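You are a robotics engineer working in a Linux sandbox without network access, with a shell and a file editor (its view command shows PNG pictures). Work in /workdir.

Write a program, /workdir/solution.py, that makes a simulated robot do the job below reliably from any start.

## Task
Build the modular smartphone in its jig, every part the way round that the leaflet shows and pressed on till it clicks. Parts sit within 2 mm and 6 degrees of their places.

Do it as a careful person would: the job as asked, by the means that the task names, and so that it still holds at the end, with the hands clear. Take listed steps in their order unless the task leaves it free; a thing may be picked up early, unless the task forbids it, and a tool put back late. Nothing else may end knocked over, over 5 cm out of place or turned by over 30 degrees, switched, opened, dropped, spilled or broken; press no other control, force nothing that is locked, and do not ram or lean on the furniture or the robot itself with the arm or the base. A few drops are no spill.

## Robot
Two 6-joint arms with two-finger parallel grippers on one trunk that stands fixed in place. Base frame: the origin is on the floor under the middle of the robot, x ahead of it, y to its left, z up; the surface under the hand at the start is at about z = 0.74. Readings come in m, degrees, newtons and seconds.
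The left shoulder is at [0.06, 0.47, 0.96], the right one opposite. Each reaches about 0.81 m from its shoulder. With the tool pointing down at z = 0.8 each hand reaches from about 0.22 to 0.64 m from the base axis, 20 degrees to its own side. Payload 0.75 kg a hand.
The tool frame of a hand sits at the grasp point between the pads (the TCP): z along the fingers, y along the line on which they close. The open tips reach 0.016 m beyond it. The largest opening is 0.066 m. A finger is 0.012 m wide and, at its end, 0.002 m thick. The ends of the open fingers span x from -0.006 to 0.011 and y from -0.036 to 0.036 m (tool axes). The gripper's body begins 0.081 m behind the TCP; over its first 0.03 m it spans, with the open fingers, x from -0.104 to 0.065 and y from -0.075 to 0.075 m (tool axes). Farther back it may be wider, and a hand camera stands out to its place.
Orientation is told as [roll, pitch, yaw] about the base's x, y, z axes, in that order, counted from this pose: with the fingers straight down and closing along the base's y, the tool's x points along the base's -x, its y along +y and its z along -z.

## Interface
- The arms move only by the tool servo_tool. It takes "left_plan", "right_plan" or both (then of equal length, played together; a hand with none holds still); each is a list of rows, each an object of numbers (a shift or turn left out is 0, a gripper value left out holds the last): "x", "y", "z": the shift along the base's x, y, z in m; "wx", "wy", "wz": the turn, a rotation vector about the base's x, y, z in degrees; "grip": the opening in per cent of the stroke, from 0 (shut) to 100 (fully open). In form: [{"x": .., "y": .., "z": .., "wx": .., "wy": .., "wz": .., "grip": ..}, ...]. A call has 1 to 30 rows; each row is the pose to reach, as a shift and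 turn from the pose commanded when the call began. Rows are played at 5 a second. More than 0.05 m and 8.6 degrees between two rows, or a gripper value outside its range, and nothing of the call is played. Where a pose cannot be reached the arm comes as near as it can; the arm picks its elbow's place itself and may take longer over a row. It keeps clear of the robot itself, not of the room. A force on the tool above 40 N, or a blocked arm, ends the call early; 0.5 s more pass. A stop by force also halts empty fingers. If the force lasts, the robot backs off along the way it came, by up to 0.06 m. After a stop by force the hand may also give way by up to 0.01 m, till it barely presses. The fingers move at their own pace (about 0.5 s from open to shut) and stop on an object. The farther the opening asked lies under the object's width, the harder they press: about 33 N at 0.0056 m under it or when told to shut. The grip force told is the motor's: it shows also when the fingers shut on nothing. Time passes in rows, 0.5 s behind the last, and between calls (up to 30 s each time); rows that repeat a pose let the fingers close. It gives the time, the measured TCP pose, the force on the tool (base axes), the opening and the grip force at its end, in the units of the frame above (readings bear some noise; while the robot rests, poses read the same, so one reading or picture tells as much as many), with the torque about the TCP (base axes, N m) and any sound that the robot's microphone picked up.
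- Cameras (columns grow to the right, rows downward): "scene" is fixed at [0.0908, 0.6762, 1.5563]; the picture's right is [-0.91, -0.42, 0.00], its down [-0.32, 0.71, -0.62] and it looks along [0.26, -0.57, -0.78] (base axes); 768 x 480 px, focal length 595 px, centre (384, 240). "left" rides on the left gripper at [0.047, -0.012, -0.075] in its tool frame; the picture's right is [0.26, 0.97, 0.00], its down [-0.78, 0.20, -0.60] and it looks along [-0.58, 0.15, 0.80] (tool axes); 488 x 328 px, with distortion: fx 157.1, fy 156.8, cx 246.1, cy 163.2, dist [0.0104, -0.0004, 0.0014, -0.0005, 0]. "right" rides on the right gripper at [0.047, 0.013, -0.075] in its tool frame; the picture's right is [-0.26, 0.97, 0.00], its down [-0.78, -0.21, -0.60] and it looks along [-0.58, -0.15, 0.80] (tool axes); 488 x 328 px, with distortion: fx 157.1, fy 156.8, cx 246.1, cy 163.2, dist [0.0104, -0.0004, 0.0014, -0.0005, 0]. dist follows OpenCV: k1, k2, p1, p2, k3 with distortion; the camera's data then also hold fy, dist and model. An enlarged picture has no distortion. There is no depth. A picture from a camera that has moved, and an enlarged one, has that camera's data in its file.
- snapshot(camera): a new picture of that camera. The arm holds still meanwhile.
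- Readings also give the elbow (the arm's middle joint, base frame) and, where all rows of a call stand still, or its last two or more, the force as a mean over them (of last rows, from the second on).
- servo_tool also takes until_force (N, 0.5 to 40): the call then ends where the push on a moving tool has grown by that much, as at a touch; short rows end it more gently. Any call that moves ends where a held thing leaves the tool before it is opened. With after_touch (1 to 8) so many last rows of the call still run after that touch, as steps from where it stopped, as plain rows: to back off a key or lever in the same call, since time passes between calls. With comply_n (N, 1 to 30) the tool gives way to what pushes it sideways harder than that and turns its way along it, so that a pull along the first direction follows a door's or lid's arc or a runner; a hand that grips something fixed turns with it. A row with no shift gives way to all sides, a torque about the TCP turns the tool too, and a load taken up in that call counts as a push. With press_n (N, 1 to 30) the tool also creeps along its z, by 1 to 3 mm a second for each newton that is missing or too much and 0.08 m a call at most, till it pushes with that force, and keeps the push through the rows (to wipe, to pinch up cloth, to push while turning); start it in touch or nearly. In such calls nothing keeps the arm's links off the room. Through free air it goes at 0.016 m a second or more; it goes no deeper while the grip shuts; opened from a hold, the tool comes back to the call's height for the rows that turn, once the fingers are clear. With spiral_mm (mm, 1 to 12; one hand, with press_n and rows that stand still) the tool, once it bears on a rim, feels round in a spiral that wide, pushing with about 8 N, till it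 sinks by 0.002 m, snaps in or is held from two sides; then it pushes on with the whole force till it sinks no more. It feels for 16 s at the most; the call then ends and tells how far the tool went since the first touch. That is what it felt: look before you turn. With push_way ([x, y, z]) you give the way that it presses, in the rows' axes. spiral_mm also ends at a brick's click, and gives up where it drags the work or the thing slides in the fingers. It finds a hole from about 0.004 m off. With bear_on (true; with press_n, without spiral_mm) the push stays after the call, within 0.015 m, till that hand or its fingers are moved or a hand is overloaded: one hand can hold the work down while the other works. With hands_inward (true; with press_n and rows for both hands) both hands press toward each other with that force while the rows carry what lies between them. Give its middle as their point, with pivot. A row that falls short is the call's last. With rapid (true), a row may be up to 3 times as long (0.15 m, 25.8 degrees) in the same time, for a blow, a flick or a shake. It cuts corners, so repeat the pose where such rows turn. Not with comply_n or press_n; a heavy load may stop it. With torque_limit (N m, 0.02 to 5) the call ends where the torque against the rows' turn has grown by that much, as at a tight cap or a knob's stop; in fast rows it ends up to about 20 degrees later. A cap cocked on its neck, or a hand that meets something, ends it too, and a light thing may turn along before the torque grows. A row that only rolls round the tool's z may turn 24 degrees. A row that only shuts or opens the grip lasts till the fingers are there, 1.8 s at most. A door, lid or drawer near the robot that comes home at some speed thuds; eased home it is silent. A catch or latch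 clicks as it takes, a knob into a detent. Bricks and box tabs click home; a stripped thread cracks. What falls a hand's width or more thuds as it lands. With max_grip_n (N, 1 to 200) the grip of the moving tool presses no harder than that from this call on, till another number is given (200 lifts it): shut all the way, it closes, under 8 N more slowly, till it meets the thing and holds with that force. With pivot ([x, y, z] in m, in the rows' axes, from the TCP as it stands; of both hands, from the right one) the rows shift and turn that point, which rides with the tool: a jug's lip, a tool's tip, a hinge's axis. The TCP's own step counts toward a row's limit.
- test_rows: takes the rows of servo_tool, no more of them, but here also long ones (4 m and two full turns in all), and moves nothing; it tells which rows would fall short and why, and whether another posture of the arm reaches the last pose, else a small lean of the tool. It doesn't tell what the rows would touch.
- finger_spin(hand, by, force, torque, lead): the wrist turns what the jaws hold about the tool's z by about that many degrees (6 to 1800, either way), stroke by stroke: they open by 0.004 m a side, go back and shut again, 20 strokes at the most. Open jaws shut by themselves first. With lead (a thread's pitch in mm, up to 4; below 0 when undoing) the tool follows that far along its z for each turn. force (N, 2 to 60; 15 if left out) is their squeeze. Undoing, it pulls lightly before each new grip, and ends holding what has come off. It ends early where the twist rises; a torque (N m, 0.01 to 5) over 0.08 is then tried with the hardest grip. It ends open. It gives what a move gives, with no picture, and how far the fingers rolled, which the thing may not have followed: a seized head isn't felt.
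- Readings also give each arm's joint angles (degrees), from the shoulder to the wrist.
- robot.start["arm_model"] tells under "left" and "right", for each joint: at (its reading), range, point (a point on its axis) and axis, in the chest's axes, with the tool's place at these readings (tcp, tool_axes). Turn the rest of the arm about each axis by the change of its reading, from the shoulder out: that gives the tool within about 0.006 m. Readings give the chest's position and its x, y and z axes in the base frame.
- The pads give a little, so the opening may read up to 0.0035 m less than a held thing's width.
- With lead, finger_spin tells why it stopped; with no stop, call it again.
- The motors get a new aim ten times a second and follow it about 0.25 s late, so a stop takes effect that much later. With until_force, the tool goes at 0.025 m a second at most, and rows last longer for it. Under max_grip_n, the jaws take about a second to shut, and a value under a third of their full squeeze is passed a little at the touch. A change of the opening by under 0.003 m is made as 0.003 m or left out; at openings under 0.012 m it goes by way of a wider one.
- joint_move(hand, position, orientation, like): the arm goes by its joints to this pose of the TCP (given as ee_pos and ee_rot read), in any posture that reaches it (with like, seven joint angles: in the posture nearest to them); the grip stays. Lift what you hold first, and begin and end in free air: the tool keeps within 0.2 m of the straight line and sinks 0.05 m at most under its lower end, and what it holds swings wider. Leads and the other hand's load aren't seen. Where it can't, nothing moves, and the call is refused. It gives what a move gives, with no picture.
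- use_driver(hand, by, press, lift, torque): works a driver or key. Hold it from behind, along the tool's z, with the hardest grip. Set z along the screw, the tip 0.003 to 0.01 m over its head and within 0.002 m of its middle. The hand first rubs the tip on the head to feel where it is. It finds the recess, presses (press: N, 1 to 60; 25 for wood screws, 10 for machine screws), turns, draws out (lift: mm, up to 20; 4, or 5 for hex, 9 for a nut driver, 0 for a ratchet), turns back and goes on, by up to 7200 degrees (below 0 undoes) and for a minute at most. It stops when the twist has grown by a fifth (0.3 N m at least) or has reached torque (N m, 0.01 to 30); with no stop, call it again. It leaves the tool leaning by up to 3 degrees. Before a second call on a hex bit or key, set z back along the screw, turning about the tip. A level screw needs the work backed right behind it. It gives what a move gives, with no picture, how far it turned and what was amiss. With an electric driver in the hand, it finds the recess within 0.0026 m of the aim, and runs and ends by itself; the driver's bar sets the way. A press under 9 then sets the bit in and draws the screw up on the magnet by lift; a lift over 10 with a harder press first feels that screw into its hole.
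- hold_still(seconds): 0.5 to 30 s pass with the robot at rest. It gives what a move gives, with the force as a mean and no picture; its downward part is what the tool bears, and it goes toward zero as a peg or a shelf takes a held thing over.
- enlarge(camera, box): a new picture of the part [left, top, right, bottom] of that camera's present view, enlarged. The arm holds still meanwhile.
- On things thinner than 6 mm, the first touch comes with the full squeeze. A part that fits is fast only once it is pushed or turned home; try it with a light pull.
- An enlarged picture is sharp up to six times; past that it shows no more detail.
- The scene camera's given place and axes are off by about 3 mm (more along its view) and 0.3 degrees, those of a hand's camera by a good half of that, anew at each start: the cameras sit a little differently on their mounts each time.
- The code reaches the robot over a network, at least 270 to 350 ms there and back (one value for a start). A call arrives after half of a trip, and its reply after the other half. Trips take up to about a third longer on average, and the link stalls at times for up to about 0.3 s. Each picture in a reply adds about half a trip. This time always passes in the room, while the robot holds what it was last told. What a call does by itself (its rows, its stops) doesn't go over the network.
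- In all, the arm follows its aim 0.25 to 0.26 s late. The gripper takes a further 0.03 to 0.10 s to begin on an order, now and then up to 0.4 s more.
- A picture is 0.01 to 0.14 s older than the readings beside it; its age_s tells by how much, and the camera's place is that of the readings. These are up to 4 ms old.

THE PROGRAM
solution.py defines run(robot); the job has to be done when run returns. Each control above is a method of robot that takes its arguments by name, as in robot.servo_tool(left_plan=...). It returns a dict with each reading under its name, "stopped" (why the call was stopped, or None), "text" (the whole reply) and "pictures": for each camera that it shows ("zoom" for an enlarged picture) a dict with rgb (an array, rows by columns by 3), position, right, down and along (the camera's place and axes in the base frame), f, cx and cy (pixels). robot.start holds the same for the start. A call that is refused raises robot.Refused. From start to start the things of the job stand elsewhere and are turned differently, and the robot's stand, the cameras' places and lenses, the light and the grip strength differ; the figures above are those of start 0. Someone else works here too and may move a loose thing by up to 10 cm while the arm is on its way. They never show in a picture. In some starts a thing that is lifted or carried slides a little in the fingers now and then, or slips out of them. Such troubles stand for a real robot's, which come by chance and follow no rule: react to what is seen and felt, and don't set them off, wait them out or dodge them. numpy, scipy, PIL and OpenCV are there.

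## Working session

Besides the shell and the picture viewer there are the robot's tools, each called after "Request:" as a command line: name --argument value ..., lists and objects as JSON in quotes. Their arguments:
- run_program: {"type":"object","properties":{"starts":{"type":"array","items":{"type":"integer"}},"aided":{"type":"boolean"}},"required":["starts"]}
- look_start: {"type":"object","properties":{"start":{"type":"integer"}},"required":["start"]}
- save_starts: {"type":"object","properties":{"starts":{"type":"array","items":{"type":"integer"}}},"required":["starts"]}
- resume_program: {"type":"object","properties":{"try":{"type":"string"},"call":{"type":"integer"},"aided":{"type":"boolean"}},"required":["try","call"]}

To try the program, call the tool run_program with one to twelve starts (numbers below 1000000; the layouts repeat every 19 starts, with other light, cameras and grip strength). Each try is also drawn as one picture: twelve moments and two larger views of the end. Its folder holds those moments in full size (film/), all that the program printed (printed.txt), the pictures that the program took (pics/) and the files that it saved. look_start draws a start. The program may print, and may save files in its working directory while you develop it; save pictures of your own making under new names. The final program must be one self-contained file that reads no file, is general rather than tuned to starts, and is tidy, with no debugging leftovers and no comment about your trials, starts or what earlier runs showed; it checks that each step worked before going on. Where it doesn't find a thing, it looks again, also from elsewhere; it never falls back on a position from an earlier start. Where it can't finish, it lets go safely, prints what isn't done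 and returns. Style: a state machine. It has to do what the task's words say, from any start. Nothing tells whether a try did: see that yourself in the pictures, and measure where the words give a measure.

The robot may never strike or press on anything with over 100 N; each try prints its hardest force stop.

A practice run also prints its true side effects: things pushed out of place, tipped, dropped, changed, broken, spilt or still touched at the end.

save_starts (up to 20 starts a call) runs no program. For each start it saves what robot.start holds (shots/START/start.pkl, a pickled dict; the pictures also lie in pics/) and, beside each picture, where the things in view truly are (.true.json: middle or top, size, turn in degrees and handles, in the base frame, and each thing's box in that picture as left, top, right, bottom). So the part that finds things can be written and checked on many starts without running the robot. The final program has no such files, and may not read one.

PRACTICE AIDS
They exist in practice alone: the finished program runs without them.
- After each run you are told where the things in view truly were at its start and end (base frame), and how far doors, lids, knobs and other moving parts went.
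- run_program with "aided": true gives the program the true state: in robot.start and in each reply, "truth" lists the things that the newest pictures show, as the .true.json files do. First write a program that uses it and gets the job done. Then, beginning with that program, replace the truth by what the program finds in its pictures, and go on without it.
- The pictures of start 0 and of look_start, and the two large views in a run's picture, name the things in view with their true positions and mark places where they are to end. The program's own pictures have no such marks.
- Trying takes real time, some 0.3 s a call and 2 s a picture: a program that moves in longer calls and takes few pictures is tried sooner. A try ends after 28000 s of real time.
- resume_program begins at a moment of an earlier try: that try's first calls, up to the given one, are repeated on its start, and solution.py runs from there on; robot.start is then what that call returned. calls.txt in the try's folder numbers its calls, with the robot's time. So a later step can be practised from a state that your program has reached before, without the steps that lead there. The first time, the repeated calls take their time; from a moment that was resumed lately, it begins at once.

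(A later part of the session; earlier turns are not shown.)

```bash
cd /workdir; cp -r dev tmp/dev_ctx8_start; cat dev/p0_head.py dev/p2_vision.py
```

```text
"""Builds the modular smartphone in its jig.

The things of the job are described as small solid models. Their edges are
fitted to the pictures, which tells where a hand truly is, where a part lies and
how it sits in the fingers. A state machine takes the parts in the leaflet's
order: find, pick, set into the pocket, press till it clicks, check.

Lengths are in mm, poses are 4 x 4 matrices in the base frame.
"""
import copy
import itertools

import cv2
import numpy as np
from scipy.spatial import ConvexHull
from scipy.spatial.transform import Rotation

UP = np.array([0.0, 0.0, 1.0])
FINGERS_DOWN = np.diag([-1.0, 1.0, -1.0])


# ---------------------------------------------------------------- geometry

def pose(at=(0, 0, 0), turn=None):
    matrix = np.eye(4)
    matrix[:3, 3] = at
    if turn is not None:
        matrix[:3, :3] = turn
    return matrix


def about(axis, degrees):
    """The turn about the x, y or z axis, or about several in a row."""
    return Rotation.from_euler(axis, degrees, degrees=True).as_matrix()


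def flat(x, y, z, yaw=0.0):
    return pose((x, y, z), about("z", yaw))


def inverse(matrix):
    return pose(-matrix[:3, :3].T @ matrix[:3, 3], matrix[:3, :3].T)


def apply(matrix, points):
    return np.asarray(points, float) @ matrix[:3, :3].T + matrix[:3, 3]


def to_vector(matrix):
    """A pose as its shift and its rotation vector in degrees."""
    return np.r_[matrix[:3, 3], Rotation.from_matrix(matrix[:3, :3]).as_rotvec(degrees=True)]


def from_vector(vector):
    return pose(vector[:3], Rotation.from_rotvec(vector[3:], degrees=True).as_matrix())


def difference(first, second):
    """How far one pose is from another, along and about the base's axes."""
    return to_vector(pose((first - second)[:3, 3], first[:3, :3] @ second[:3, :3].T))


def raised(matrix, height):
    return pose(height * UP) @ matrix


def yaw_of(matrix):
    return np.degrees(np.arctan2(matrix[1, 0], matrix[0, 0]))


def tilt_of(matrix):
    return np.degrees(np.arccos(np.clip(matrix[2, 2], -1, 1)))


def wrap(degrees, period=360.0):
    return (degrees + period / 2) % period - period / 2


def unit(vectors):
    return vectors / (np.linalg.norm(vectors, axis=-1, keepdims=True) + 1e-12)


# ------------------------------------------------------------------ vision

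SPACING = 4.0  # pixels between the points at which a model is compared with a picture


class Picture:
    """A picture without distortion, and the pose of the camera that took it."""

    def __init__(self, data):
        self.rgb = data["rgb"].astype(np.float32)
        self.size = np.array(self.rgb.shape[1::-1])
        self.f, self.centre = data["f"], np.array([data["cx"], data["cy"]]) - 0.5
        axes = Rotation.from_matrix(np.array([data["right"], data["down"], data["along"]]).T)
        self.pose = pose(1000 * np.array(data["position"]), axes.as_matrix())

    def moved(self, at):
        other = copy.copy(self)
        other.pose = at
        return other

    def project(self, points):
        """The pixels of points, and their depths."""
        local = apply(inverse(self.pose), points)
        return self.centre + self.f * local[..., :2] / np.maximum(local[..., 2:], 1.0), local[..., 2]

    def rays(self, pixels):
        return np.c_[(pixels - self.centre) / self.f, np.ones(len(pixels))] @ self.pose[:3, :3].T

    def shows(self, points, margin=3):
        pixels, depth = self.project(points)
        return (depth > 15) & np.all((pixels > margin) & (pixels < self.size - 1 - margin), axis=-1)

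    def colours(self, pixels):
        pixels = pixels.astype(np.float32)
        return cv2.remap(self.rgb, pixels[..., 0], pixels[..., 1], cv2.INTER_CUBIC, borderMode=cv2.BORDER_REPLICATE)


def enlarge(robot, camera, view, points):
    """An enlarged picture of the part of a camera's view that holds these points."""
    pixels = np.clip(view.project(points)[0], 0, view.size)
    low, high = pixels.min(0), pixels.max(0)
    size = view.size * np.clip(np.max((high - low) / view.size), 1 / 6, 0.99)
    corner = np.clip((low + high - size) / 2, 0.1, view.size - size - 0.1)
    reply = robot.enlarge(camera=camera, box=np.r_[corner, corner + size].tolist())
    return Picture(reply["pictures"]["zoom"]).moved(view.pose)


def tone(colours):
    return np.log(np.maximum(colours, 0).astype(np.float32) + 30)


def unlike(first, second):
    """How different two tones are. Brightness counts less than hue."""
    change = first - second
    return np.linalg.norm(change - 0.6 * change.mean(-1, keepdims=True), axis=-1)


def ground_grid(middle, cells, grain):
    xs, ys = np.meshgrid(*[np.arange(-cells, cells + 1) * grain] * 2)
    return middle + np.dstack([xs, ys, 0 * xs])


class Cast:
    """What the models say a camera sees at some pixels."""

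    def __init__(self, picture, pixels, bodies):
        count = len(pixels)
        self.depth, self.body = np.full(count, np.inf), np.full(count, -1)
        self.colour = np.tile(np.array(BENCH, float), (count, 1))
        self.shiny, self.vague = np.zeros(count, bool), np.zeros(count, bool)
        rays, (us, vs) = picture.rays(pixels), pixels.T.copy()
        for number, body in enumerate(bodies):
            to_camera = inverse(picture.pose) @ body.pose
            eye, local_rays = inverse(to_camera)[:3, 3], rays @ body.pose[:3, :3]
            for solid in body.solids:
                corners = apply(to_camera, solid.corners)
                if corners[:, 2].max() < 1:
                    continue
                outline = picture.centre + picture.f * corners[:, :2] / np.maximum(corners[:, 2:], 0.01)
                low, high = outline.min(0), outline.max(0)
                near = np.flatnonzero((us >= low[0]) & (us <= high[0]) & (vs >= low[1]) & (vs <= high[1]))
                if len(near):
                    self.meet(solid, number, body.pose[2, :3], eye, local_rays[near], near)

    def meet(self, solid, number, up, eye, rays, near):
        slope = solid.planes[:, :3] @ rays.T + 1e-12
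        reach = -(solid.planes[:, :3] @ eye + solid.planes[:, 3])[:, None] / slope
        entries = np.where(slope < 0, reach, -np.inf)
        enter, leave = entries.max(0), np.where(slope > 0, reach, np.inf).min(0)
        hit = (enter < leave) & (enter > 0) & (enter < self.depth[near])
        light = 0.7 + 0.3 * np.maximum(solid.planes[:, :3] @ up, 0)
        index = near[hit]
        self.depth[index], self.body[index] = enter[hit], number
        self.colour[index] = solid.colour * light[entries[:, hit].argmax(0), None]
        self.shiny[index], self.vague[index] = solid.shiny, solid.vague


class Edges:
    """Points on the visible edges of some bodies, with the change of colour across each."""

    def __init__(self, picture, bodies, others):
        starts, ends, owner = [], [], []
        for number, body in enumerate(bodies):
            for solid in body.solids:
                if not solid.vague:
                    corners = apply(body.pose, solid.corners)
                    starts.append(corners[solid.edges[:, 0]])
                    ends.append(corners[solid.edges[:, 1]])
                    owner.append(np.full(len(solid.edges), number))
        starts, ends, owner = np.vstack(starts), np.vstack(ends), np.concatenate(owner)
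        depth = np.maximum(picture.project((starts + ends) / 2)[1], 80)
        lengths = np.linalg.norm(ends - starts, axis=1) * picture.f / depth / SPACING
        counts = (lengths + np.arange(len(lengths)) * 0.618 % 1).astype(int)
        edge = np.repeat(np.arange(len(counts)), counts)
        share = (np.arange(len(edge)) - (np.cumsum(counts) - counts)[edge] + 0.5) / counts[edge]
        points = starts[edge] + share[:, None] * (ends - starts)[edge]
        inside = picture.shows(points)
        edge, share, points = edge[inside], share[inside], points[inside]
        pixels, depth = picture.project(points)
        along = unit(picture.project(points + 0.1 * unit((ends - starts)[edge]))[0] - pixels)
        normals = along[:, ::-1] * (1, -1)
        seen = Cast(picture, np.vstack([pixels + step * normals for step in (0, -1.2, 1.2)]), bodies + others)
        colour, body = seen.colour.reshape(3, -1, 3), seen.body.reshape(3, -1)
        contrast = colour[2] - colour[1]
        shiny = seen.shiny.reshape(3, -1)[1:]
        outline = body[1] != body[2]
        marked = np.linalg.norm(contrast, axis=1) > np.where(outline, 0.24, 0.36) * (colour[1:].mean((0, 2)) + 40)
        keep = ((seen.depth[:len(points)] > depth - 0.08) & ~seen.vague.reshape(3, -1).any(0)
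                & (marked | outline & shiny.any(0)) & np.any(body[1:] == owner[edge], axis=0))
        self.either_way = (shiny.any(0) & (np.where(shiny[..., None], 999, colour[1:]).min((0, 2)) > 65))[keep]
        self.points, self.normals, self.contrast = points[keep], normals[keep], unit(contrast[keep])
        self.owner, self.edge, self.share = owner[edge][keep], edge[keep], share[keep]
        self.blur = np.maximum(0.25 * picture.f / depth[keep], 1.0)

    def find(self, picture, points, reach):
        """How far along its normal the picture shows each point's edge, and how clearly (0 to 1)."""
        steps = np.arange(-np.ceil(reach) - 2, np.ceil(reach) + 2.1)
        lines = picture.project(points)[0][:, None] + steps[:, None] * self.normals[:, None]
        along = self.normals[:, None, ::-1] * (1, -1)
        profile = sum(picture.colours(lines + k * along) for k in (-1, 0, 1)) / 3
        change = (profile[:, 2:] - profile[:, :-2]) / (profile.mean((1, 2), keepdims=True) + 40)
        total = np.linalg.norm(change, axis=2)
        wanted = np.einsum("nsc,nc->ns", change, self.contrast)
        score = np.where(self.either_way[:, None], 0.7 * total, wanted - 0.4 * np.sqrt(np.maximum(total ** 2 - wanted ** 2, 0)))
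        before, middle, after = score[:, :-2], score[:, 1:-1], score[:, 2:]
        clear = np.where((middle > before) & (middle >= after), np.clip((middle - 0.04) / 0.16, 0, 1), 0)
        best = np.argmax(clear * np.sqrt(np.abs(middle)) * np.exp(-(steps[2:-2] / reach) ** 2), axis=1)
        rows = np.arange(len(best))
        a, b, c = before[rows, best], middle[rows, best], after[rows, best]
        return steps[2:-2][best] + np.clip((c - a) / (2 * (2 * b - a - c) + 1e-9), -0.5, 0.5), clear[rows, best]

    def slopes(self, picture, points, frame):
        """The motion of each point along its normal, in pixels, per mm and degree that frame moves."""
        local = apply(inverse(picture.pose), points)
        gradient = np.c_[self.normals, -np.sum(self.normals * local[:, :2], axis=1) / local[:, 2]] * picture.f / local[:, 2:]
        gradient = gradient @ picture.pose[:3, :3].T @ frame[:3, :3]
        return np.c_[gradient, np.radians(np.cross(apply(inverse(frame), points), gradient))]


class Fit:
    """Moves bodies as one till their edges lie on those of a picture.

    The others stay and only hide things. doubt is how far the bodies may be off along and about the
    axes of frame, after the motion start. The outcome is the motion in the base frame, and the share
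    of the edges that were found, in all (score) and for each body (found).
    """

    def __init__(self, picture, bodies, others, frame, doubt, reaches, start=np.eye(4)):
        self.motion, self.score, self.found = start, 0.0, {}
        frame, prior, step = from_vector(to_vector(start @ frame)), np.diag(1 / np.square(doubt)), np.zeros(6)
        for reach in reaches:
            drawn = self.motion
            edges = Edges(picture, [body.moved(drawn @ body.pose) for body in bodies], others)
            if len(edges.points) < 15:
                return
            for _ in range(3):
                points = apply(self.motion @ inverse(drawn), edges.points)
                offsets, clarity = edges.find(picture, points, reach)
                slopes = edges.slopes(picture, points, frame @ from_vector(step))
                change, trust = np.zeros(6), min(1.0, 50 / len(offsets))
                for width in (reach, 0.6 * reach, 0.4 * reach, 0.3 * reach):
                    weights = trust * clarity / (1 + ((offsets - slopes @ change) / width) ** 2) ** 2
                    information = slopes.T @ (weights[:, None] * slopes) + prior
                    change = np.linalg.solve(information, slopes.T @ (weights * offsets) - prior @ step)
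                step = step + change
                self.motion = frame @ from_vector(step) @ inverse(frame) @ start
        good = clarity * (np.abs(offsets - slopes @ change) < edges.blur)
        self.score = good.mean()
        self.found = {body.name: good[edges.owner == k].mean() for k, body in enumerate(bodies) if np.sum(edges.owner == k) >= 15}


def outlines(image, valid):
    """The colour gradients of a top view, levelled so that weak and strong edges count alike."""
    smooth = cv2.GaussianBlur(tone(image), (0, 0), 1.0)
    gradient = np.dstack([cv2.Sobel(smooth, cv2.CV_32F, *way, scale=0.125) for way in ((1, 0), (0, 1))])
    gradient /= np.sqrt(np.sum(gradient ** 2, axis=2, keepdims=True) + 0.06 ** 2)
    return gradient * cv2.erode(valid.astype(np.uint8), np.ones((5, 5)))[..., None]


def search(picture, bodies, hiding, middle, span, yaws, grain, count=1):
    """Slides and turns bodies about middle, over a top view of the picture with grain mm to the
    pixel. Returns the motions to the best few places."""
    corners = np.vstack([body.corners() for body in bodies])
    half = int(np.linalg.norm(corners[:, :2] - middle[:2], axis=1).max() / grain) + 5
    slide = int(span / grain)
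    ground = ground_grid(middle, half + slide, grain)
    pixels, valid = picture.project(ground)[0], picture.shows(ground, 1)
    if hiding:
        valid[valid] = Cast(picture, pixels[valid], hiding).body < 0
    fine = grain * picture.f / picture.project(middle)[1]
    soft = copy.copy(picture)
    soft.rgb = cv2.GaussianBlur(picture.rgb, (0, 0), max(0.3, 0.35 * fine))
    view = outlines(soft.colours(pixels), valid)
    patch = picture.project(ground_grid(middle, half, grain))[0].reshape(-1, 2)
    shape, matches, model, drawn_at = (2 * half + 1,) * 2, [], None, None
    for yaw in yaws:
        turn = pose(middle) @ flat(0, 0, 0, yaw) @ pose(-middle)
        if model is None or abs(yaw - drawn_at) > 20:
            drawn = Cast(picture, patch, [body.moved(turn @ body.pose) for body in bodies])
            model, drawn_at = drawn.colour.reshape(*shape, 3).astype(np.float32), yaw
        turned = cv2.warpAffine(model, cv2.getRotationMatrix2D((half, half), drawn_at - yaw, 1), shape, borderValue=BENCH)
        template = outlines(turned, np.ones(shape, bool))
        match = sum(cv2.matchTemplate(view[..., k:k + 3], template[..., k:k + 3], cv2.TM_CCORR) for k in (0, 3))
        matches.append(match / np.sum(template ** 2))
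    best, which, hits = np.max(matches, axis=0), np.argmax(matches, axis=0), []
    for _ in range(count):
        u, v = cv2.minMaxLoc(best)[3]
        hits.append(pose(middle) @ flat((u - slide) * grain, (v - slide) * grain, 0, yaws[which[v, u]]) @ pose(-middle))
        cv2.circle(best, (u, v), max(3, half // 2), -1, -1)
    return hits


def match(picture, bodies, others, frame, doubt, span, turn):
    """Fits bodies near where they are thought to be. A fit that reaches farther, or starts from where a
    search within span mm and turn degrees finds them, is taken only if it is clearly better."""
    best, wide = (Fit(picture, bodies, others, frame, doubt, reaches) for reaches in ((4, 3, 2), (16, 8, 4, 2)))
    if wide.score > best.score + 0.04:
        best = wide
    if best.score < 0.7:
        middle = bodies[0].pose[:3, 3]
        grain = max(np.hypot(*SIZES[bodies[0].name][:2]) / 120, picture.project(middle)[1] / picture.f, 0.3)
        start, = search(picture, bodies, [], middle, span, np.arange(-turn, turn + 1, 4), grain)
        found = Fit(picture, bodies, others, frame, doubt, (12, 6, 3, 2), start)
        if found.score > best.score + 0.08:
            best = found
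    return best


def surface(points, bodies, side):
    """The height of some bodies over each point, seen from above (side 1) or from below (-1)."""
    eye = points.mean(0) + side * 1e5 * UP
    camera = Picture(dict(rgb=np.zeros((1, 1, 3)), f=1e5, cx=0, cy=0, position=eye / 1000, right=(1, 0, 0), down=(0, -side, 0), along=-side * UP))
    return eye[2] - side * Cast(camera, camera.project(points)[0], bodies).depth


def at_rest(part, eye, others, share=1.0):
    """Moves a part along the line of sight and lets it lean, so that it rests on what is under that share of it."""
    middle, ray, heading = part.middle, part.middle - eye, flat(0, 0, 0, yaw_of(part.footing))
    level = part.moved(heading @ lying(part.name, part.face))
    halves = np.abs(part.face @ SIZES[part.name])[:2] * share / 2 - 0.4
    grid = apply(heading, list(itertools.product(*[np.linspace(-half, half, 2 + int(2 * half)) for half in halves], [0])))
    under = surface(grid, [level], -1)
    grid, under = grid[np.isfinite(under)], under[np.isfinite(under)]
    for _ in range(2):
        lifts = np.maximum(surface(grid + middle, others, 1), TABLE) - under
        planes = ConvexHull(np.vstack([grid + lifts[:, None] * UP, (0, 0, 0)])).equations
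        plane = max(planes[planes[:, 2] > 0.05], key=lambda plane: plane[3] / plane[2])
        middle = middle + ray * ((level.middle[2] - plane[3]) / plane[2] - middle[2]) / ray[2]
    lean = Rotation.align_vectors([plane[:3]], [UP])[0].as_matrix()
    return part.moved(pose(middle, lean) @ pose(-level.middle) @ level.pose)


def resting_doubt(part):
    """How far a part that rests on something may be off; the more it leans, the less sure is its lean."""
    lean = 0.7 + 0.3 * tilt_of(part.footing)
    return 4, 4, 0.7 + 0.1 * lean, lean, lean, 6


def evidence(picture, part, others):
    """How much better a picture agrees with the models if a part is among them. Edges that are found
    count for it, unless the other things have one there too; those that are missing count against it.
    The colours count likewise. A plain part in full view gets about 1.5."""
    edges, (length, width, _) = Edges(picture, [part], others), SIZES[part.name]
    if len(edges.points) < 15:
        return -1.0
    scale = picture.f / picture.project(part.middle)[1]
    offsets, clarity = edges.find(picture, edges.points, 2)
    across = picture.project(edges.points)[0] + np.linspace(-scale, scale, 5)[:, None, None] * edges.normals
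    known = np.ptp(Cast(picture, across.reshape(-1, 2), others).colour.reshape(5, -1, 3), axis=0).max(1) > 15
    votes = np.minimum(3 * clarity, 1) * (np.abs(offsets) < 1.5 * edges.blur) - 0.5
    pixels = np.dstack(np.meshgrid(*[np.arange(2.0, size, SPACING) for size in picture.size]))
    view, pixels = tone(picture.colours(pixels)).reshape(-1, 3), pixels.reshape(-1, 2)
    drawn, bare = Cast(picture, pixels, [part] + others), Cast(picture, pixels, others)
    view -= np.median(view - tone(drawn.colour), axis=0)
    gains = np.clip(4 * (unlike(view, tone(bare.colour)) - unlike(view, tone(drawn.colour))), -1, 1) * ~drawn.shiny
    step = SPACING / scale
    return np.sum(votes * ~(known & (votes > 0))) * step / (length + width) + 0.5 * np.sum(gains) * step ** 2 / (length * width)


def odd_places(picture, name, bodies, middle, span, count):
    """The places around middle at which a picture has edges that the known things lack, or a part's colours."""
    grain, size = 0.5, min(np.hypot(*SIZES[name][:2]), 40)
    ground = ground_grid(middle, int(span / grain), grain)
    pixels = picture.project(ground)[0]
    drawn = Cast(picture, pixels.reshape(-1, 2), bodies)
    model = tone(drawn.colour.reshape(ground.shape))
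    view = cv2.morphologyEx(tone(picture.colours(pixels)), cv2.MORPH_OPEN, np.ones((5, 5)))
    view = cv2.GaussianBlur(view - np.median(view - model, axis=(0, 1)), (0, 0), 1)
    plain = cv2.morphologyEx(model, cv2.MORPH_GRADIENT, np.ones((7, 7))).max(2) < 0.05
    edged = np.clip(np.linalg.norm(cv2.morphologyEx(view, cv2.MORPH_GRADIENT, np.ones((3, 3))), axis=2) / 0.15 - 0.3, 0, 1)
    tinted = np.clip(4 * (unlike(view, model) - np.min([unlike(view, tone(solid.colour)) for solid in SHAPES[name][:2]], axis=0)), -0.5, 1)
    odd = edged * plain * (1 + np.minimum(tinted, 0)) + np.maximum(tinted, 0) * (0.3 + 0.7 * plain)
    odd = cv2.GaussianBlur((odd * picture.shows(ground) * ~drawn.vague.reshape(odd.shape)).astype(np.float32), (0, 0), 0.3 * size / grain)
    for _ in range(count):
        _, top, _, (u, v) = cv2.minMaxLoc(odd)
        if top > 0.04:
            ray, = picture.rays(pixels[v, u:u + 1])
            depth = min(drawn.depth.reshape(odd.shape)[v, u], (TABLE - picture.pose[2, 3]) / ray[2])
            yield picture.pose[:3, 3] + ray * (depth - 4)
        cv2.circle(odd, (u, v), int(max(0.7 * size, 10) / grain), -1, -1)


def sightings(picture, name, place, hand, others):
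    """Fits a part near a place, on each of its faces and each way round, and then turns the best
    one over within its outline. Returns the evidence and the part for each."""
    def fitted(part, stages):
        for reaches in stages:
            part = at_rest(part, picture.pose[:3, 3], others)
            part.pose = Fit(picture, [part], hand + others, pose(part.middle), resting_doubt(part), reaches).motion @ part.pose
        return evidence(picture, part, hand + others), part

    half, middle, seen = np.linalg.norm(SIZES[name]) / 2, pose(SIZES[name][2] / 2 * UP), []
    for face, first in itertools.product([face for face in FACES if abs(face[2] @ SIZES[name]) < 45], range(0, 360, 90)):
        part = Body(name, pose(place, face) @ inverse(middle))
        motion, = search(picture, [part], hand, place, 6 + 0.7 * half, range(first, first + 90, 10), max(0.3, half / 45))
        seen.append(fitted(part.moved(motion @ part.pose), ((24, 12, 6), (8, 4), (4, 2))))
    _, best = max(seen, key=lambda sighting: sighting[0])
    return seen + [fitted(best.moved(best.pose @ middle @ pose(turn=about(axis, 180)) @ inverse(middle)), ((8, 4), (4, 2))) for axis in "xyz"]
```

```bash
cd /workdir; cat dev/p5_task.py
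```

```text
# ------------------------------------------------------------------- bench

LANDMARKS, LOOSE = ("jig", *BOARDS), ("back shell", "battery")
AROUND = np.array([(0, 0), (-50, 70), (-50, -70), (40, 70), (40, -70)])  # where to look for what was moved
MIDDLE, EXTENT = np.array([400.0, 0.0, 0.0]), 620  # the part of the bench that the arms can get at
# Places for the left hand that are out of the way; those for the right one lie opposite.
PARKING = (300, 440, 980)
ASIDE = ((280, 110, 1050), PARKING, (330, 700, 980))

# How far things may be off along and about their axes.
LYING_FLAT = (10, 10, 8, 0.3, 0.3, 4)
LYING_ANYHOW = (8, 8, 4, 10, 10, 8)
ON_ITS_POST = (2, 2, 0.3, 0.3, 0.3, 3)
LYING_LEVEL = (4, 4, 0.8, 0.7, 0.7, 6)
IN_THE_FINGERS = (1.5, 1.5, 0.5, 0.5, 1, 2)


def moved(bodies, motion):
    return [body.moved(motion @ body.pose) for body in bodies]


def square(point, half):
    return ring(*point[:2], 2 * half, 2 * half, point[2])


def gap(part, place):
    """How far the corners of a part are from where they are to be, seen from above."""
    return np.abs(apply(inverse(place), part.around(0)[:4]) - part.moved(np.eye(4)).around(0)[:4])[:, :2].max()


def identify(picture, bodies, others, doubt):
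    """Fits bodies that were found by their outline in each way round, level and leaning, and returns the best fit."""
    frame = bodies[0].pose
    leans = [(0, 0), (14, 0), (-14, 0), (0, 14), (0, -14)] if doubt[3] > 1 else [(0, 0)]
    starts = [frame @ pose(turn=about("xyz", (*lean, yaw))) @ inverse(frame) for lean in leans for yaw in (0, 180, 90, 270)]
    return max((Fit(picture, bodies, others, frame, doubt, (32, 24, 12, 6, 3, 2), start) for start in starts), key=lambda fit: fit.score)


def laid_down(part, eye, others):
    """Slides a part along the line of sight till it touches what is under it. Returns that pose."""
    length, width, _ = SIZES[part.name]
    underside = apply(part.pose, [(x * length, y * width, 0) for x in np.linspace(-0.45, 0.45, 7) for y in np.linspace(-0.45, 0.45, 7)])
    shifts = np.arange(-50, 50, 0.25)[:, None] * unit(part.pose[:3, 3] - eye)
    points = underside + shifts[:, None]
    touches = np.minimum(distance(points, others), points[..., 2] - TABLE).min(1) < 0
    return pose(shifts[np.argmax(touches)] * touches.any()) @ part.pose


class Bench:
    """What is known of the things on the bench, and the looks and moves that keep it up to date."""

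    def __init__(self, robot):
        self.robot = robot
        self.arms = [Arm(robot, side) for side in ("left", "right")]
        self.scene = Picture(robot.start["pictures"]["scene"])
        self.things = {}
        self.bases = {}  # the landmark on which a part sits in its proper place
        self.front = None  # where the bench ends toward the robot
        self.misses = []  # where the fingers closed in vain for the present part

    @property
    def jig(self):
        return self.things["jig"].pose

    def seat(self, name):
        return self.jig @ pose(SEATS[name])

    def group(self, name):
        return [self.things[name]] + [self.things[part] for part, base in self.bases.items() if base == name]

    def besides(self, bodies):
        return [body for body in self.things.values() if body.name not in [other.name for other in bodies]]

    def cross(self, arm, tip, opening=None):
        """Takes a hand to a pose, over the top of everything on the bench."""
        shifts = [np.maximum((CLEAR - end[0, 3], 0, CARRY - arm.lowest(end)), 0) for end in (arm.tip, tip)]
        ends = [pose(shift) @ end for shift, end in zip(shifts, (arm.tip, tip)) if shift.max() > 1]
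        near = np.all(np.abs(arm.miss(tip)) < (10, 10, 99, 10, 10, 10))
        arm.travel(*([] if near else ends), tip, opening=opening)

    def park(self, arm, place=PARKING):
        tip = pose(place * np.array([1, np.sign(arm.shoulder[1]), 1]), FINGERS_DOWN)
        if np.linalg.norm(arm.miss(tip)[:3]) > 70:
            self.cross(arm, tip)

    def go(self, arm, tip, opening=None):
        """Takes a hand to a pose, with the other one out of its way."""
        self.park(self.arms[arm is self.arms[0]])
        self.cross(arm, tip, opening)

    def overlook(self, names):
        """Looks for these things with the scene camera, with the arms now here, now there. Tells whether all were found."""
        missing = list(names)
        for place in ASIDE:
            for arm in self.arms:
                self.park(arm, place)
            self.scene = Picture(self.robot.snapshot(camera="scene")["pictures"]["scene"]).moved(self.scene.pose)
            missing = [name for name in missing if not self.spot(name)]
            if not missing:
                break
        return not missing

    def spot(self, name):
        """Looks for one thing in the scene camera's picture. A landmark lies flat on the bench, which tells about the camera's place."""
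        at = pose(MIDDLE + (TABLE + FLOOR_HEIGHT * (name == "jig")) * UP)
        if name in self.things:
            bodies = moved(self.group(name), at @ inverse(self.things[name].pose))
        else:
            bodies = [Body(name, at)] + [Body(part, at @ pose((x, y, POST_TOP))) for part, (x, y) in BOARDS.get(name, {}).items()]
        others = self.besides(bodies) + [ROBOT]
        grain = np.clip(SIZES[name][1] / 28, 1, 3)
        for motion in search(self.scene, bodies, others if name in LANDMARKS else [], at[:3, 3], EXTENT, range(0, 360, 6), grain, 3):
            guess = moved(bodies, motion)
            picture = enlarge(self.robot, "scene", self.scene, guess[0].around(20))
            fit = identify(picture, guess, others, LYING_FLAT if name in LANDMARKS else LYING_ANYHOW)
            if fit.score > (0.55 if name in LANDMARKS else 0.65):
                found = fit.motion @ guess[0].pose
                level = flat(*found[:2, 3], at[2, 3], yaw_of(found)) @ inverse(found) if name in LANDMARKS else np.eye(4)
                self.scene.pose = level @ self.scene.pose
                self.things.update({body.name: body for body in moved(guess, level @ fit.motion)})
                self.bases.update({body.name: name for body in bodies[1:]})
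                if name in SEATS:
                    self.things[name].pose = laid_down(self.things[name], self.scene.pose[:3, 3], others[:-1])
                return True
        return False

    def find_front(self):
        """Follows the bare bench in the scene camera's picture from the things toward the robot, and returns where it ends."""
        things = list(self.things.values())
        corners = np.vstack([body.corners() for body in things])
        low, high = corners.min(0), corners.max(0)
        xs, ys = np.meshgrid(np.arange(high[0], low[0] - 90, -3), np.arange(low[1], high[1], 3), indexing="ij")
        ground = np.dstack([xs, ys, TABLE + 0 * xs])
        colours, shown = np.log(np.abs(self.scene.colours(self.scene.project(ground)[0])) + 20), self.scene.shows(ground)
        between = colours[shown & (xs > low[0]) & (distance(ground, things) > 10)]
        colour = np.median(between[between[:, 2] > np.median(between[:, 2]) - 0.2], axis=0)
        bare = np.sum(shown & (np.abs(colours - colour).max(-1) < 0.3), axis=1) > 15
        return xs[np.cumprod(bare | (xs[:, 0] > low[0])).sum() - 1, 0]

    def orient(self, arm):
        """Learns from two looks at the jig where an arm truly is."""
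        for height, turns in ((110, (0,)), (90, (-60, 60))):
            self.go(*easiest([arm], viewpoints([arm], self.jig[:3, 3], height, turns), self.jig), STROKE)
            if arm.oriented or arm.calibrate():
                self.take_bearings(arm, "jig")
        if not arm.oriented:
            raise Trouble("the fingertips aren't seen")

    def take_bearings(self, arm, name=None):
        """Learns from a picture of a landmark, the nearest one if none is named, where a hand truly is."""
        tip = arm.tip
        below = np.r_[tip[:2, 3], TABLE + POST_TOP]
        away, name = (0, name) if name else min((distance(below, [self.things[name]]), name) for name in LANDMARKS)
        if away > 40:
            return
        group = self.group(name)
        others = arm.bodies() + self.besides(group + arm.bodies())
        hidden = [np.abs(body.corners() - below)[:, :2].max() for body in others if body.name in SEATS and distance(tip[:3, 3], [body]) < 30]
        picture = arm.photo(square(below, max([40 + away, *hidden]) + 30) if tip[2, 3] < CARRY + 25 else group[0].around(30))
        doubt = (3, 3, 1.5, 0.5, 0.5, 0.6) if arm.oriented else (15, 15, 15, 5, 5, 5)
        fit = match(picture, group, others, pose(tip[:3, 3]), doubt, 25 if arm.oriented else 70, 8)
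        if fit.score < 0.45:
            raise Trouble(f"the {name} isn't seen")
        seen = inverse(fit.motion) @ tip
        miss = difference(tip, seen)
        if name != "jig" and (np.hypot(*miss[:2]) > 6 or abs(miss[5]) > 1.5):
            slide = flat(*tip[:2, 3], 0, miss[5]) @ flat(*-seen[:2, 3], 0)
            for body in group:
                body.pose = slide @ body.pose
            seen = slide @ seen
        arm.learn(seen @ inverse(arm.tip_in_tool), (1.5, 1.5, 1, 0.3, 0.3, 0.4))

    def locate(self, arm, part):
        """Fits a part near the place where it is thought to lie. A loose one is taken to rest on what is
        under it, unless another pose fits clearly better. Tells whether it is there."""
        picture, others, seat = arm.photo(part.around(6)), self.besides([part]), self.seat(part.name)
        if part.name in self.bases:
            guesses = [(part, ON_ITS_POST, 0)]
        elif part.upright and gap(part, seat) < 2.5:
            guesses = [(part.moved(flat(*part.pose[:2, 3], seat[2, 3] + RESTING_HEIGHT, yaw_of(part.pose))), LYING_LEVEL, 0), (part, LYING_ANYHOW, 0.08)]
        else:
            resting = [at_rest(part, picture.pose[:3, 3], others, share) for share in (0.85, 1.0)]
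            guesses = [(guess, resting_doubt(guess), 0) for guess in resting] + [(part, LYING_ANYHOW, 0.08)]
        score, found = 0.0, part
        for guess, doubt, margin in guesses:
            fit = match(picture, [guess], arm.bodies() + others, pose(guess.middle), doubt, 8, 12)
            if fit.score > score + margin:
                score, found = fit.score, guess.moved(fit.motion @ guess.pose)
            if score > 0.85:
                break
        there = score > 0.5 and evidence(picture, found, arm.bodies() + others) > 0
        if there:
            part.pose = found.pose
        return there

    def check_hold(self, arm):
        """Measures how the part sits in the fingers. Tells whether it is seen there."""
        *hand, part = arm.bodies()
        fit = match(arm.photo(part.around(5)), [part], hand + self.besides([part]), arm.tip, IN_THE_FINGERS, 6, 8)
        if fit.score > 0.45:
            arm.held.pose = inverse(arm.tip) @ fit.motion @ part.pose
        return fit.score > 0.45

    def hover(self, point, height):
        """Brings a hand's camera over a point. Returns that arm, or None if the point is out of reach."""
        tips = viewpoints(self.arms, point, height, (-30, 0, 30))
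        if not any(np.isfinite(strain(arm, tips, self.jig)).any() for arm in self.arms):
            return None
        arm, tip = easiest(self.arms, tips, self.jig)
        self.go(arm, tip, STROKE)
        self.take_bearings(arm)
        return arm

    def suspects(self, name, places):
        """Yields the points around these places that look as if the part might lie there, each point once."""
        seen = []
        for place in places:
            point = np.r_[place, TABLE + POST_TOP]
            arm = self.hover(point, 55)
            if arm:
                picture = arm.photo(square(point, 75))
                for spot in list(odd_places(picture, name, arm.bodies() + list(self.things.values()), point - 4 * UP, 70, 5)):
                    if all(np.linalg.norm(spot - other) > 8 for other in seen):
                        seen.append(spot)
                        yield spot

    def seek(self, name, spots, last):
        """Looks closely at one spot after the other till the part is seen beyond doubt, or else takes the likeliest sighting.
        The way in which it last lay decides among those that look alike. Tells whether it was found."""
        def merit(sighting):
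            weight, part = sighting
            misses = sum(np.linalg.norm(part.middle - miss) < 6 for miss in self.misses)
            return weight - 0.5 * misses - np.linalg.norm(difference(part.pose, last)[3:]) / 720

        seen = []
        for spot in spots:
            arm = self.hover(spot, 35)
            if arm:
                picture = arm.photo(square(spot, 0.7 * np.linalg.norm(SIZES[name]) + 6))
                seen.append(max(sightings(picture, name, spot, arm.bodies(), list(self.things.values())), key=merit))
                if merit(seen[-1]) > 0.85:
                    break
        seen = [sighting for sighting in seen if merit(sighting) > 0.1]
        if seen:
            self.things[name] = max(seen, key=merit)[1]
        return bool(seen)

    def find(self, name):
        """Looks for a part where it was last seen and around there, then with the scene camera, then all over the bench."""
        self.bases.pop(name, None)
        last = self.things.pop(name, None)
        if last:
            below = at_rest(last, last.middle + 100 * UP, list(self.things.values())).middle
            if self.seek(name, itertools.chain([below], self.suspects(name, below[:2] + AROUND)), last.pose):
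                return True
        if self.overlook([name]):
            last = self.things.pop(name)
            if self.seek(name, [last.middle], last.pose):
                return True
        everywhere = itertools.product(np.arange(self.front + 70, self.jig[0, 3] + 170, 110), self.jig[1, 3] + np.arange(-440, 390, 110))
        return self.seek(name, self.suspects(name, everywhere), self.jig)


# ----------------------------------------------------------- state machine

PAD_GIVE = 1.2  # the opening reads that much less than the width of what is held
PUSHES = (12, 20, 28, 33, 37)
TROUBLES_ALLOWED, PLANS_ALLOWED, PRESSES_ALLOWED = 8, 30, 5  # for each part


class Assembly:
    """The state machine. Each state is a method that returns the next one."""

    def __init__(self, robot):
        self.bench = Bench(robot)
        self.to_do = list(SEATS)
        self.arm = self.route = None
        self.troubles = self.plans = self.presses = 0

    @property
    def part(self):
        return self.bench.things[self.to_do[0]]

    @property
    def clicked(self):
        """Whether one more catch has taken than has let go."""
        return sum(arm.clicks - len(arm.pops) for arm in self.bench.arms) > 0

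    @property
    def gripping(self):
        return abs(self.arm.opening + PAD_GIVE - self.route.width) < 2

    def run(self):
        state = self.survey
        while state:
            try:
                state = state()
            except (Trouble, self.bench.robot.Refused) as trouble:
                print(f"{self.to_do[0] if self.to_do else 'parking'}: {trouble}")
                self.troubles += 1
                if self.troubles > TROUBLES_ALLOWED + 3:
                    break
                state = self.recover if self.troubles <= TROUBLES_ALLOWED and self.to_do else self.give_up
        print("Not done: " + ", ".join(self.to_do) if self.to_do else "The phone is built.")

    def survey(self):
        """Finds what lies on the bench with the scene camera, and where the arms truly are."""
        bench = self.bench
        bench.overlook([name for name in (*LANDMARKS, *LOOSE) if name in BOARDS or name not in bench.things])
        if not all(name in bench.things for name in LANDMARKS):
            raise Trouble("the jig or a board isn't seen")
        bench.front = bench.front or bench.find_front()
        for arm in bench.arms:
            bench.orient(arm)
        return self.plan

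    def plan(self):
        """Decides what the present part needs next."""
        bench, name = self.bench, self.to_do[0]
        self.plans += 1
        if self.clicked:
            return self.advance
        if self.plans > PLANS_ALLOWED:
            return self.give_up
        if name not in bench.things:
            return self.find
        if self.part.upright and gap(self.part, bench.seat(name)) < 1.5 and self.presses < PRESSES_ALLOWED:
            return self.press
        self.route = Route(self.part, bench.seat(name), bench.besides([self.part]), bench.arms, bench.jig, bench.front)
        self.arm = self.route.arm
        return self.pick

    def pick(self):
        bench, arm, part, route = self.bench, self.arm, self.part, self.route
        planned = part.pose
        bench.go(arm, raised(part.pose @ route.grip, 30), route.width + route.spare)
        bench.take_bearings(arm)
        if not bench.locate(arm, part):
            return self.find
        if np.abs(difference(part.pose, planned)).max() > 8:
            return self.plan
        arm.settle(raised(part.pose @ route.grip, 10), (1.5, 1.5, 1.2))
        if not bench.locate(arm, part):
            return self.find
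        arm.settle(part.pose @ route.grip, (1.2, 0.6, 1.2), touch=2.0)
        bench.bases.pop(part.name, None)
        arm.grip(route.width - 6)
        if not self.gripping:
            bench.misses.append(part.middle)
            raise Trouble("the fingers didn't close on the part")
        arm.held, self.presses = part.moved(inverse(arm.tip) @ part.pose), 0
        arm.step(raised(arm.tip, max(CARRY - 20 - part.pose[2, 3], 12)))
        bench.check_hold(arm)
        return self.turn if route.purpose == "turn" else self.set_down

    def turn(self):
        """Stands a part that isn't upright on an edge and lets go, so that it tips over toward upright."""
        bench, arm = self.bench, self.arm
        tip = self.route.goal @ inverse(arm.held.pose)
        bench.go(arm, raised(tip, 23))
        arm.settle(raised(tip, 7), (2.5, 2, 1.5), touch=8)
        if not arm.land(tip, 1.5):
            arm.land(raised(tip, -3), 1.5)
        arm.ease_off()
        self.let_go(8)
        return self.find

    def set_down(self):
        bench, arm, last = self.bench, self.arm, self.route.purpose == "seat"
        goal = raised(self.route.goal, RESTING_HEIGHT * last)

        def above(height=0.0):
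            return raised(goal @ inverse(arm.held.pose), height)

        def measure():
            bench.take_bearings(arm)
            if not bench.check_hold(arm) and last:
                raise Trouble("the part isn't seen in the fingers")

        def within(tolerance):
            return gap(arm.bodies()[-1], goal) < tolerance + 2 * (not last)

        bench.go(arm, above(23))
        measure()
        arm.settle(above(7), (1.5, 1.5, 0.8))
        measure()
        for attempt in arm.landings(above, 0.7, 14):
            down = within(2.0) and arm.bears_at(goal[2, 3])
            if self.clicked or down and within(0.8) or attempt % 4 == 3:
                arm.ease_off()
                if self.clicked:
                    return self.release
                measure()
                if down and within(0.8):
                    return self.release
        raise Trouble("the part doesn't come down in its place")

    def let_go(self, spare):
        arm = self.arm
        self.part.pose = arm.bodies()[-1].pose
        arm.held = None
        arm.grip(self.route.width + spare)
        arm.step(raised(arm.tip, 12))

    def release(self):
        self.let_go(4)
        return self.plan if self.clicked else self.inspect

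    def inspect(self):
        bench, arm = self.bench, self.arm
        arm.travel(raised(arm.tip, 8), opening=max(arm.opening, 35))
        bench.take_bearings(arm)
        return self.plan if bench.locate(arm, self.part) else self.find

    def press(self):
        """Presses the present part, at first gently. If a catch was heard to let go, the parts near that place get their turn."""
        bench, seated = self.bench, self.bench.group("jig")[1:]
        pops = [place for arm in bench.arms for place in arm.pops]
        suspects = [self.part] + sorted(seated, key=lambda body: min([distance(place, [body]) for place in pops], default=0))[:3 * bool(pops)]
        part = suspects[self.presses % len(suspects)]
        self.presses += 1
        arm, tip = pressing_pose(part.name, bench.seat(part.name), [body for body in seated if body is not part], bench.arms, bench.jig)
        self.arm = arm
        bench.go(arm, raised(tip, 16), 0)
        bench.take_bearings(arm)
        arm.settle(raised(tip, 6), (1.5, 1.5, 1.5))
        for _ in arm.landings(lambda: tip, 1.5, 10):
            if self.clicked:
                break
            if np.hypot(*arm.miss(tip)[:2]) < 1.1:
                arm.press(PUSHES[:3 + self.presses // 2])
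                break
        arm.step(raised(arm.tip, 12))
        return self.plan if self.clicked else self.inspect

    def advance(self):
        bench, name = self.bench, self.to_do.pop(0)
        bench.things[name], bench.bases[name] = Body(name, bench.seat(name)), "jig"
        print(f"{name}: clicked into its seat")
        self.troubles = self.plans = self.presses = 0
        bench.misses = []
        for arm in bench.arms:
            arm.clicks, arm.pops = 0, []
        return self.plan if self.to_do else self.finish

    def find(self):
        if not self.bench.find(self.to_do[0]):
            raise Trouble("the part isn't found")
        return self.plan

    def recover(self):
        """Backs off upward, and goes on according to what the hand still holds."""
        arm = self.arm
        if not arm:
            return self.survey
        if arm.held and (self.clicked or not self.gripping):
            self.part.pose, arm.held = arm.bodies()[-1].pose, None
        if arm.squeezing and not arm.held:
            arm.grip(arm.opening + 5)
        arm.step(raised(arm.tip, max(CARRY - arm.lowest(arm.tip), 0)))
        if arm.held:
            return self.put_aside
        if self.clicked:
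            return self.plan
        return self.survey if self.troubles % 3 == 0 else self.find

    def put_aside(self):
        """Chooses a free place where what the hand holds can be set down, to be taken anew."""
        bench, arm = self.bench, self.arm
        part, others = self.part, bench.besides([self.part])
        tips = resting_places(part, others, bench.arms, bench.front) @ lying(part.name, part.face) @ inverse(arm.held.pose)
        _, tip = easiest([arm], tips, bench.jig, headroom(tips, others))
        self.route.goal, self.route.purpose = tip @ arm.held.pose, "rest"
        return self.set_down

    def give_up(self):
        """Lowers what the hand still holds onto what is under it, and lets go."""
        arm = self.arm
        if arm and arm.held:
            part = arm.bodies()[-1]
            corners = part.corners()
            ground = np.maximum(surface(corners, self.bench.besides([part]), 1), TABLE)
            down = raised(arm.tip, -np.min(corners[:, 2] - ground))
            arm.held = None
            try:
                arm.step(down)
            finally:
                arm.grip(arm.opening + 6)
        return self.finish

    def finish(self):
        for arm in self.bench.arms:
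            self.bench.park(arm)


def run(robot):
    Assembly(robot).run()
```

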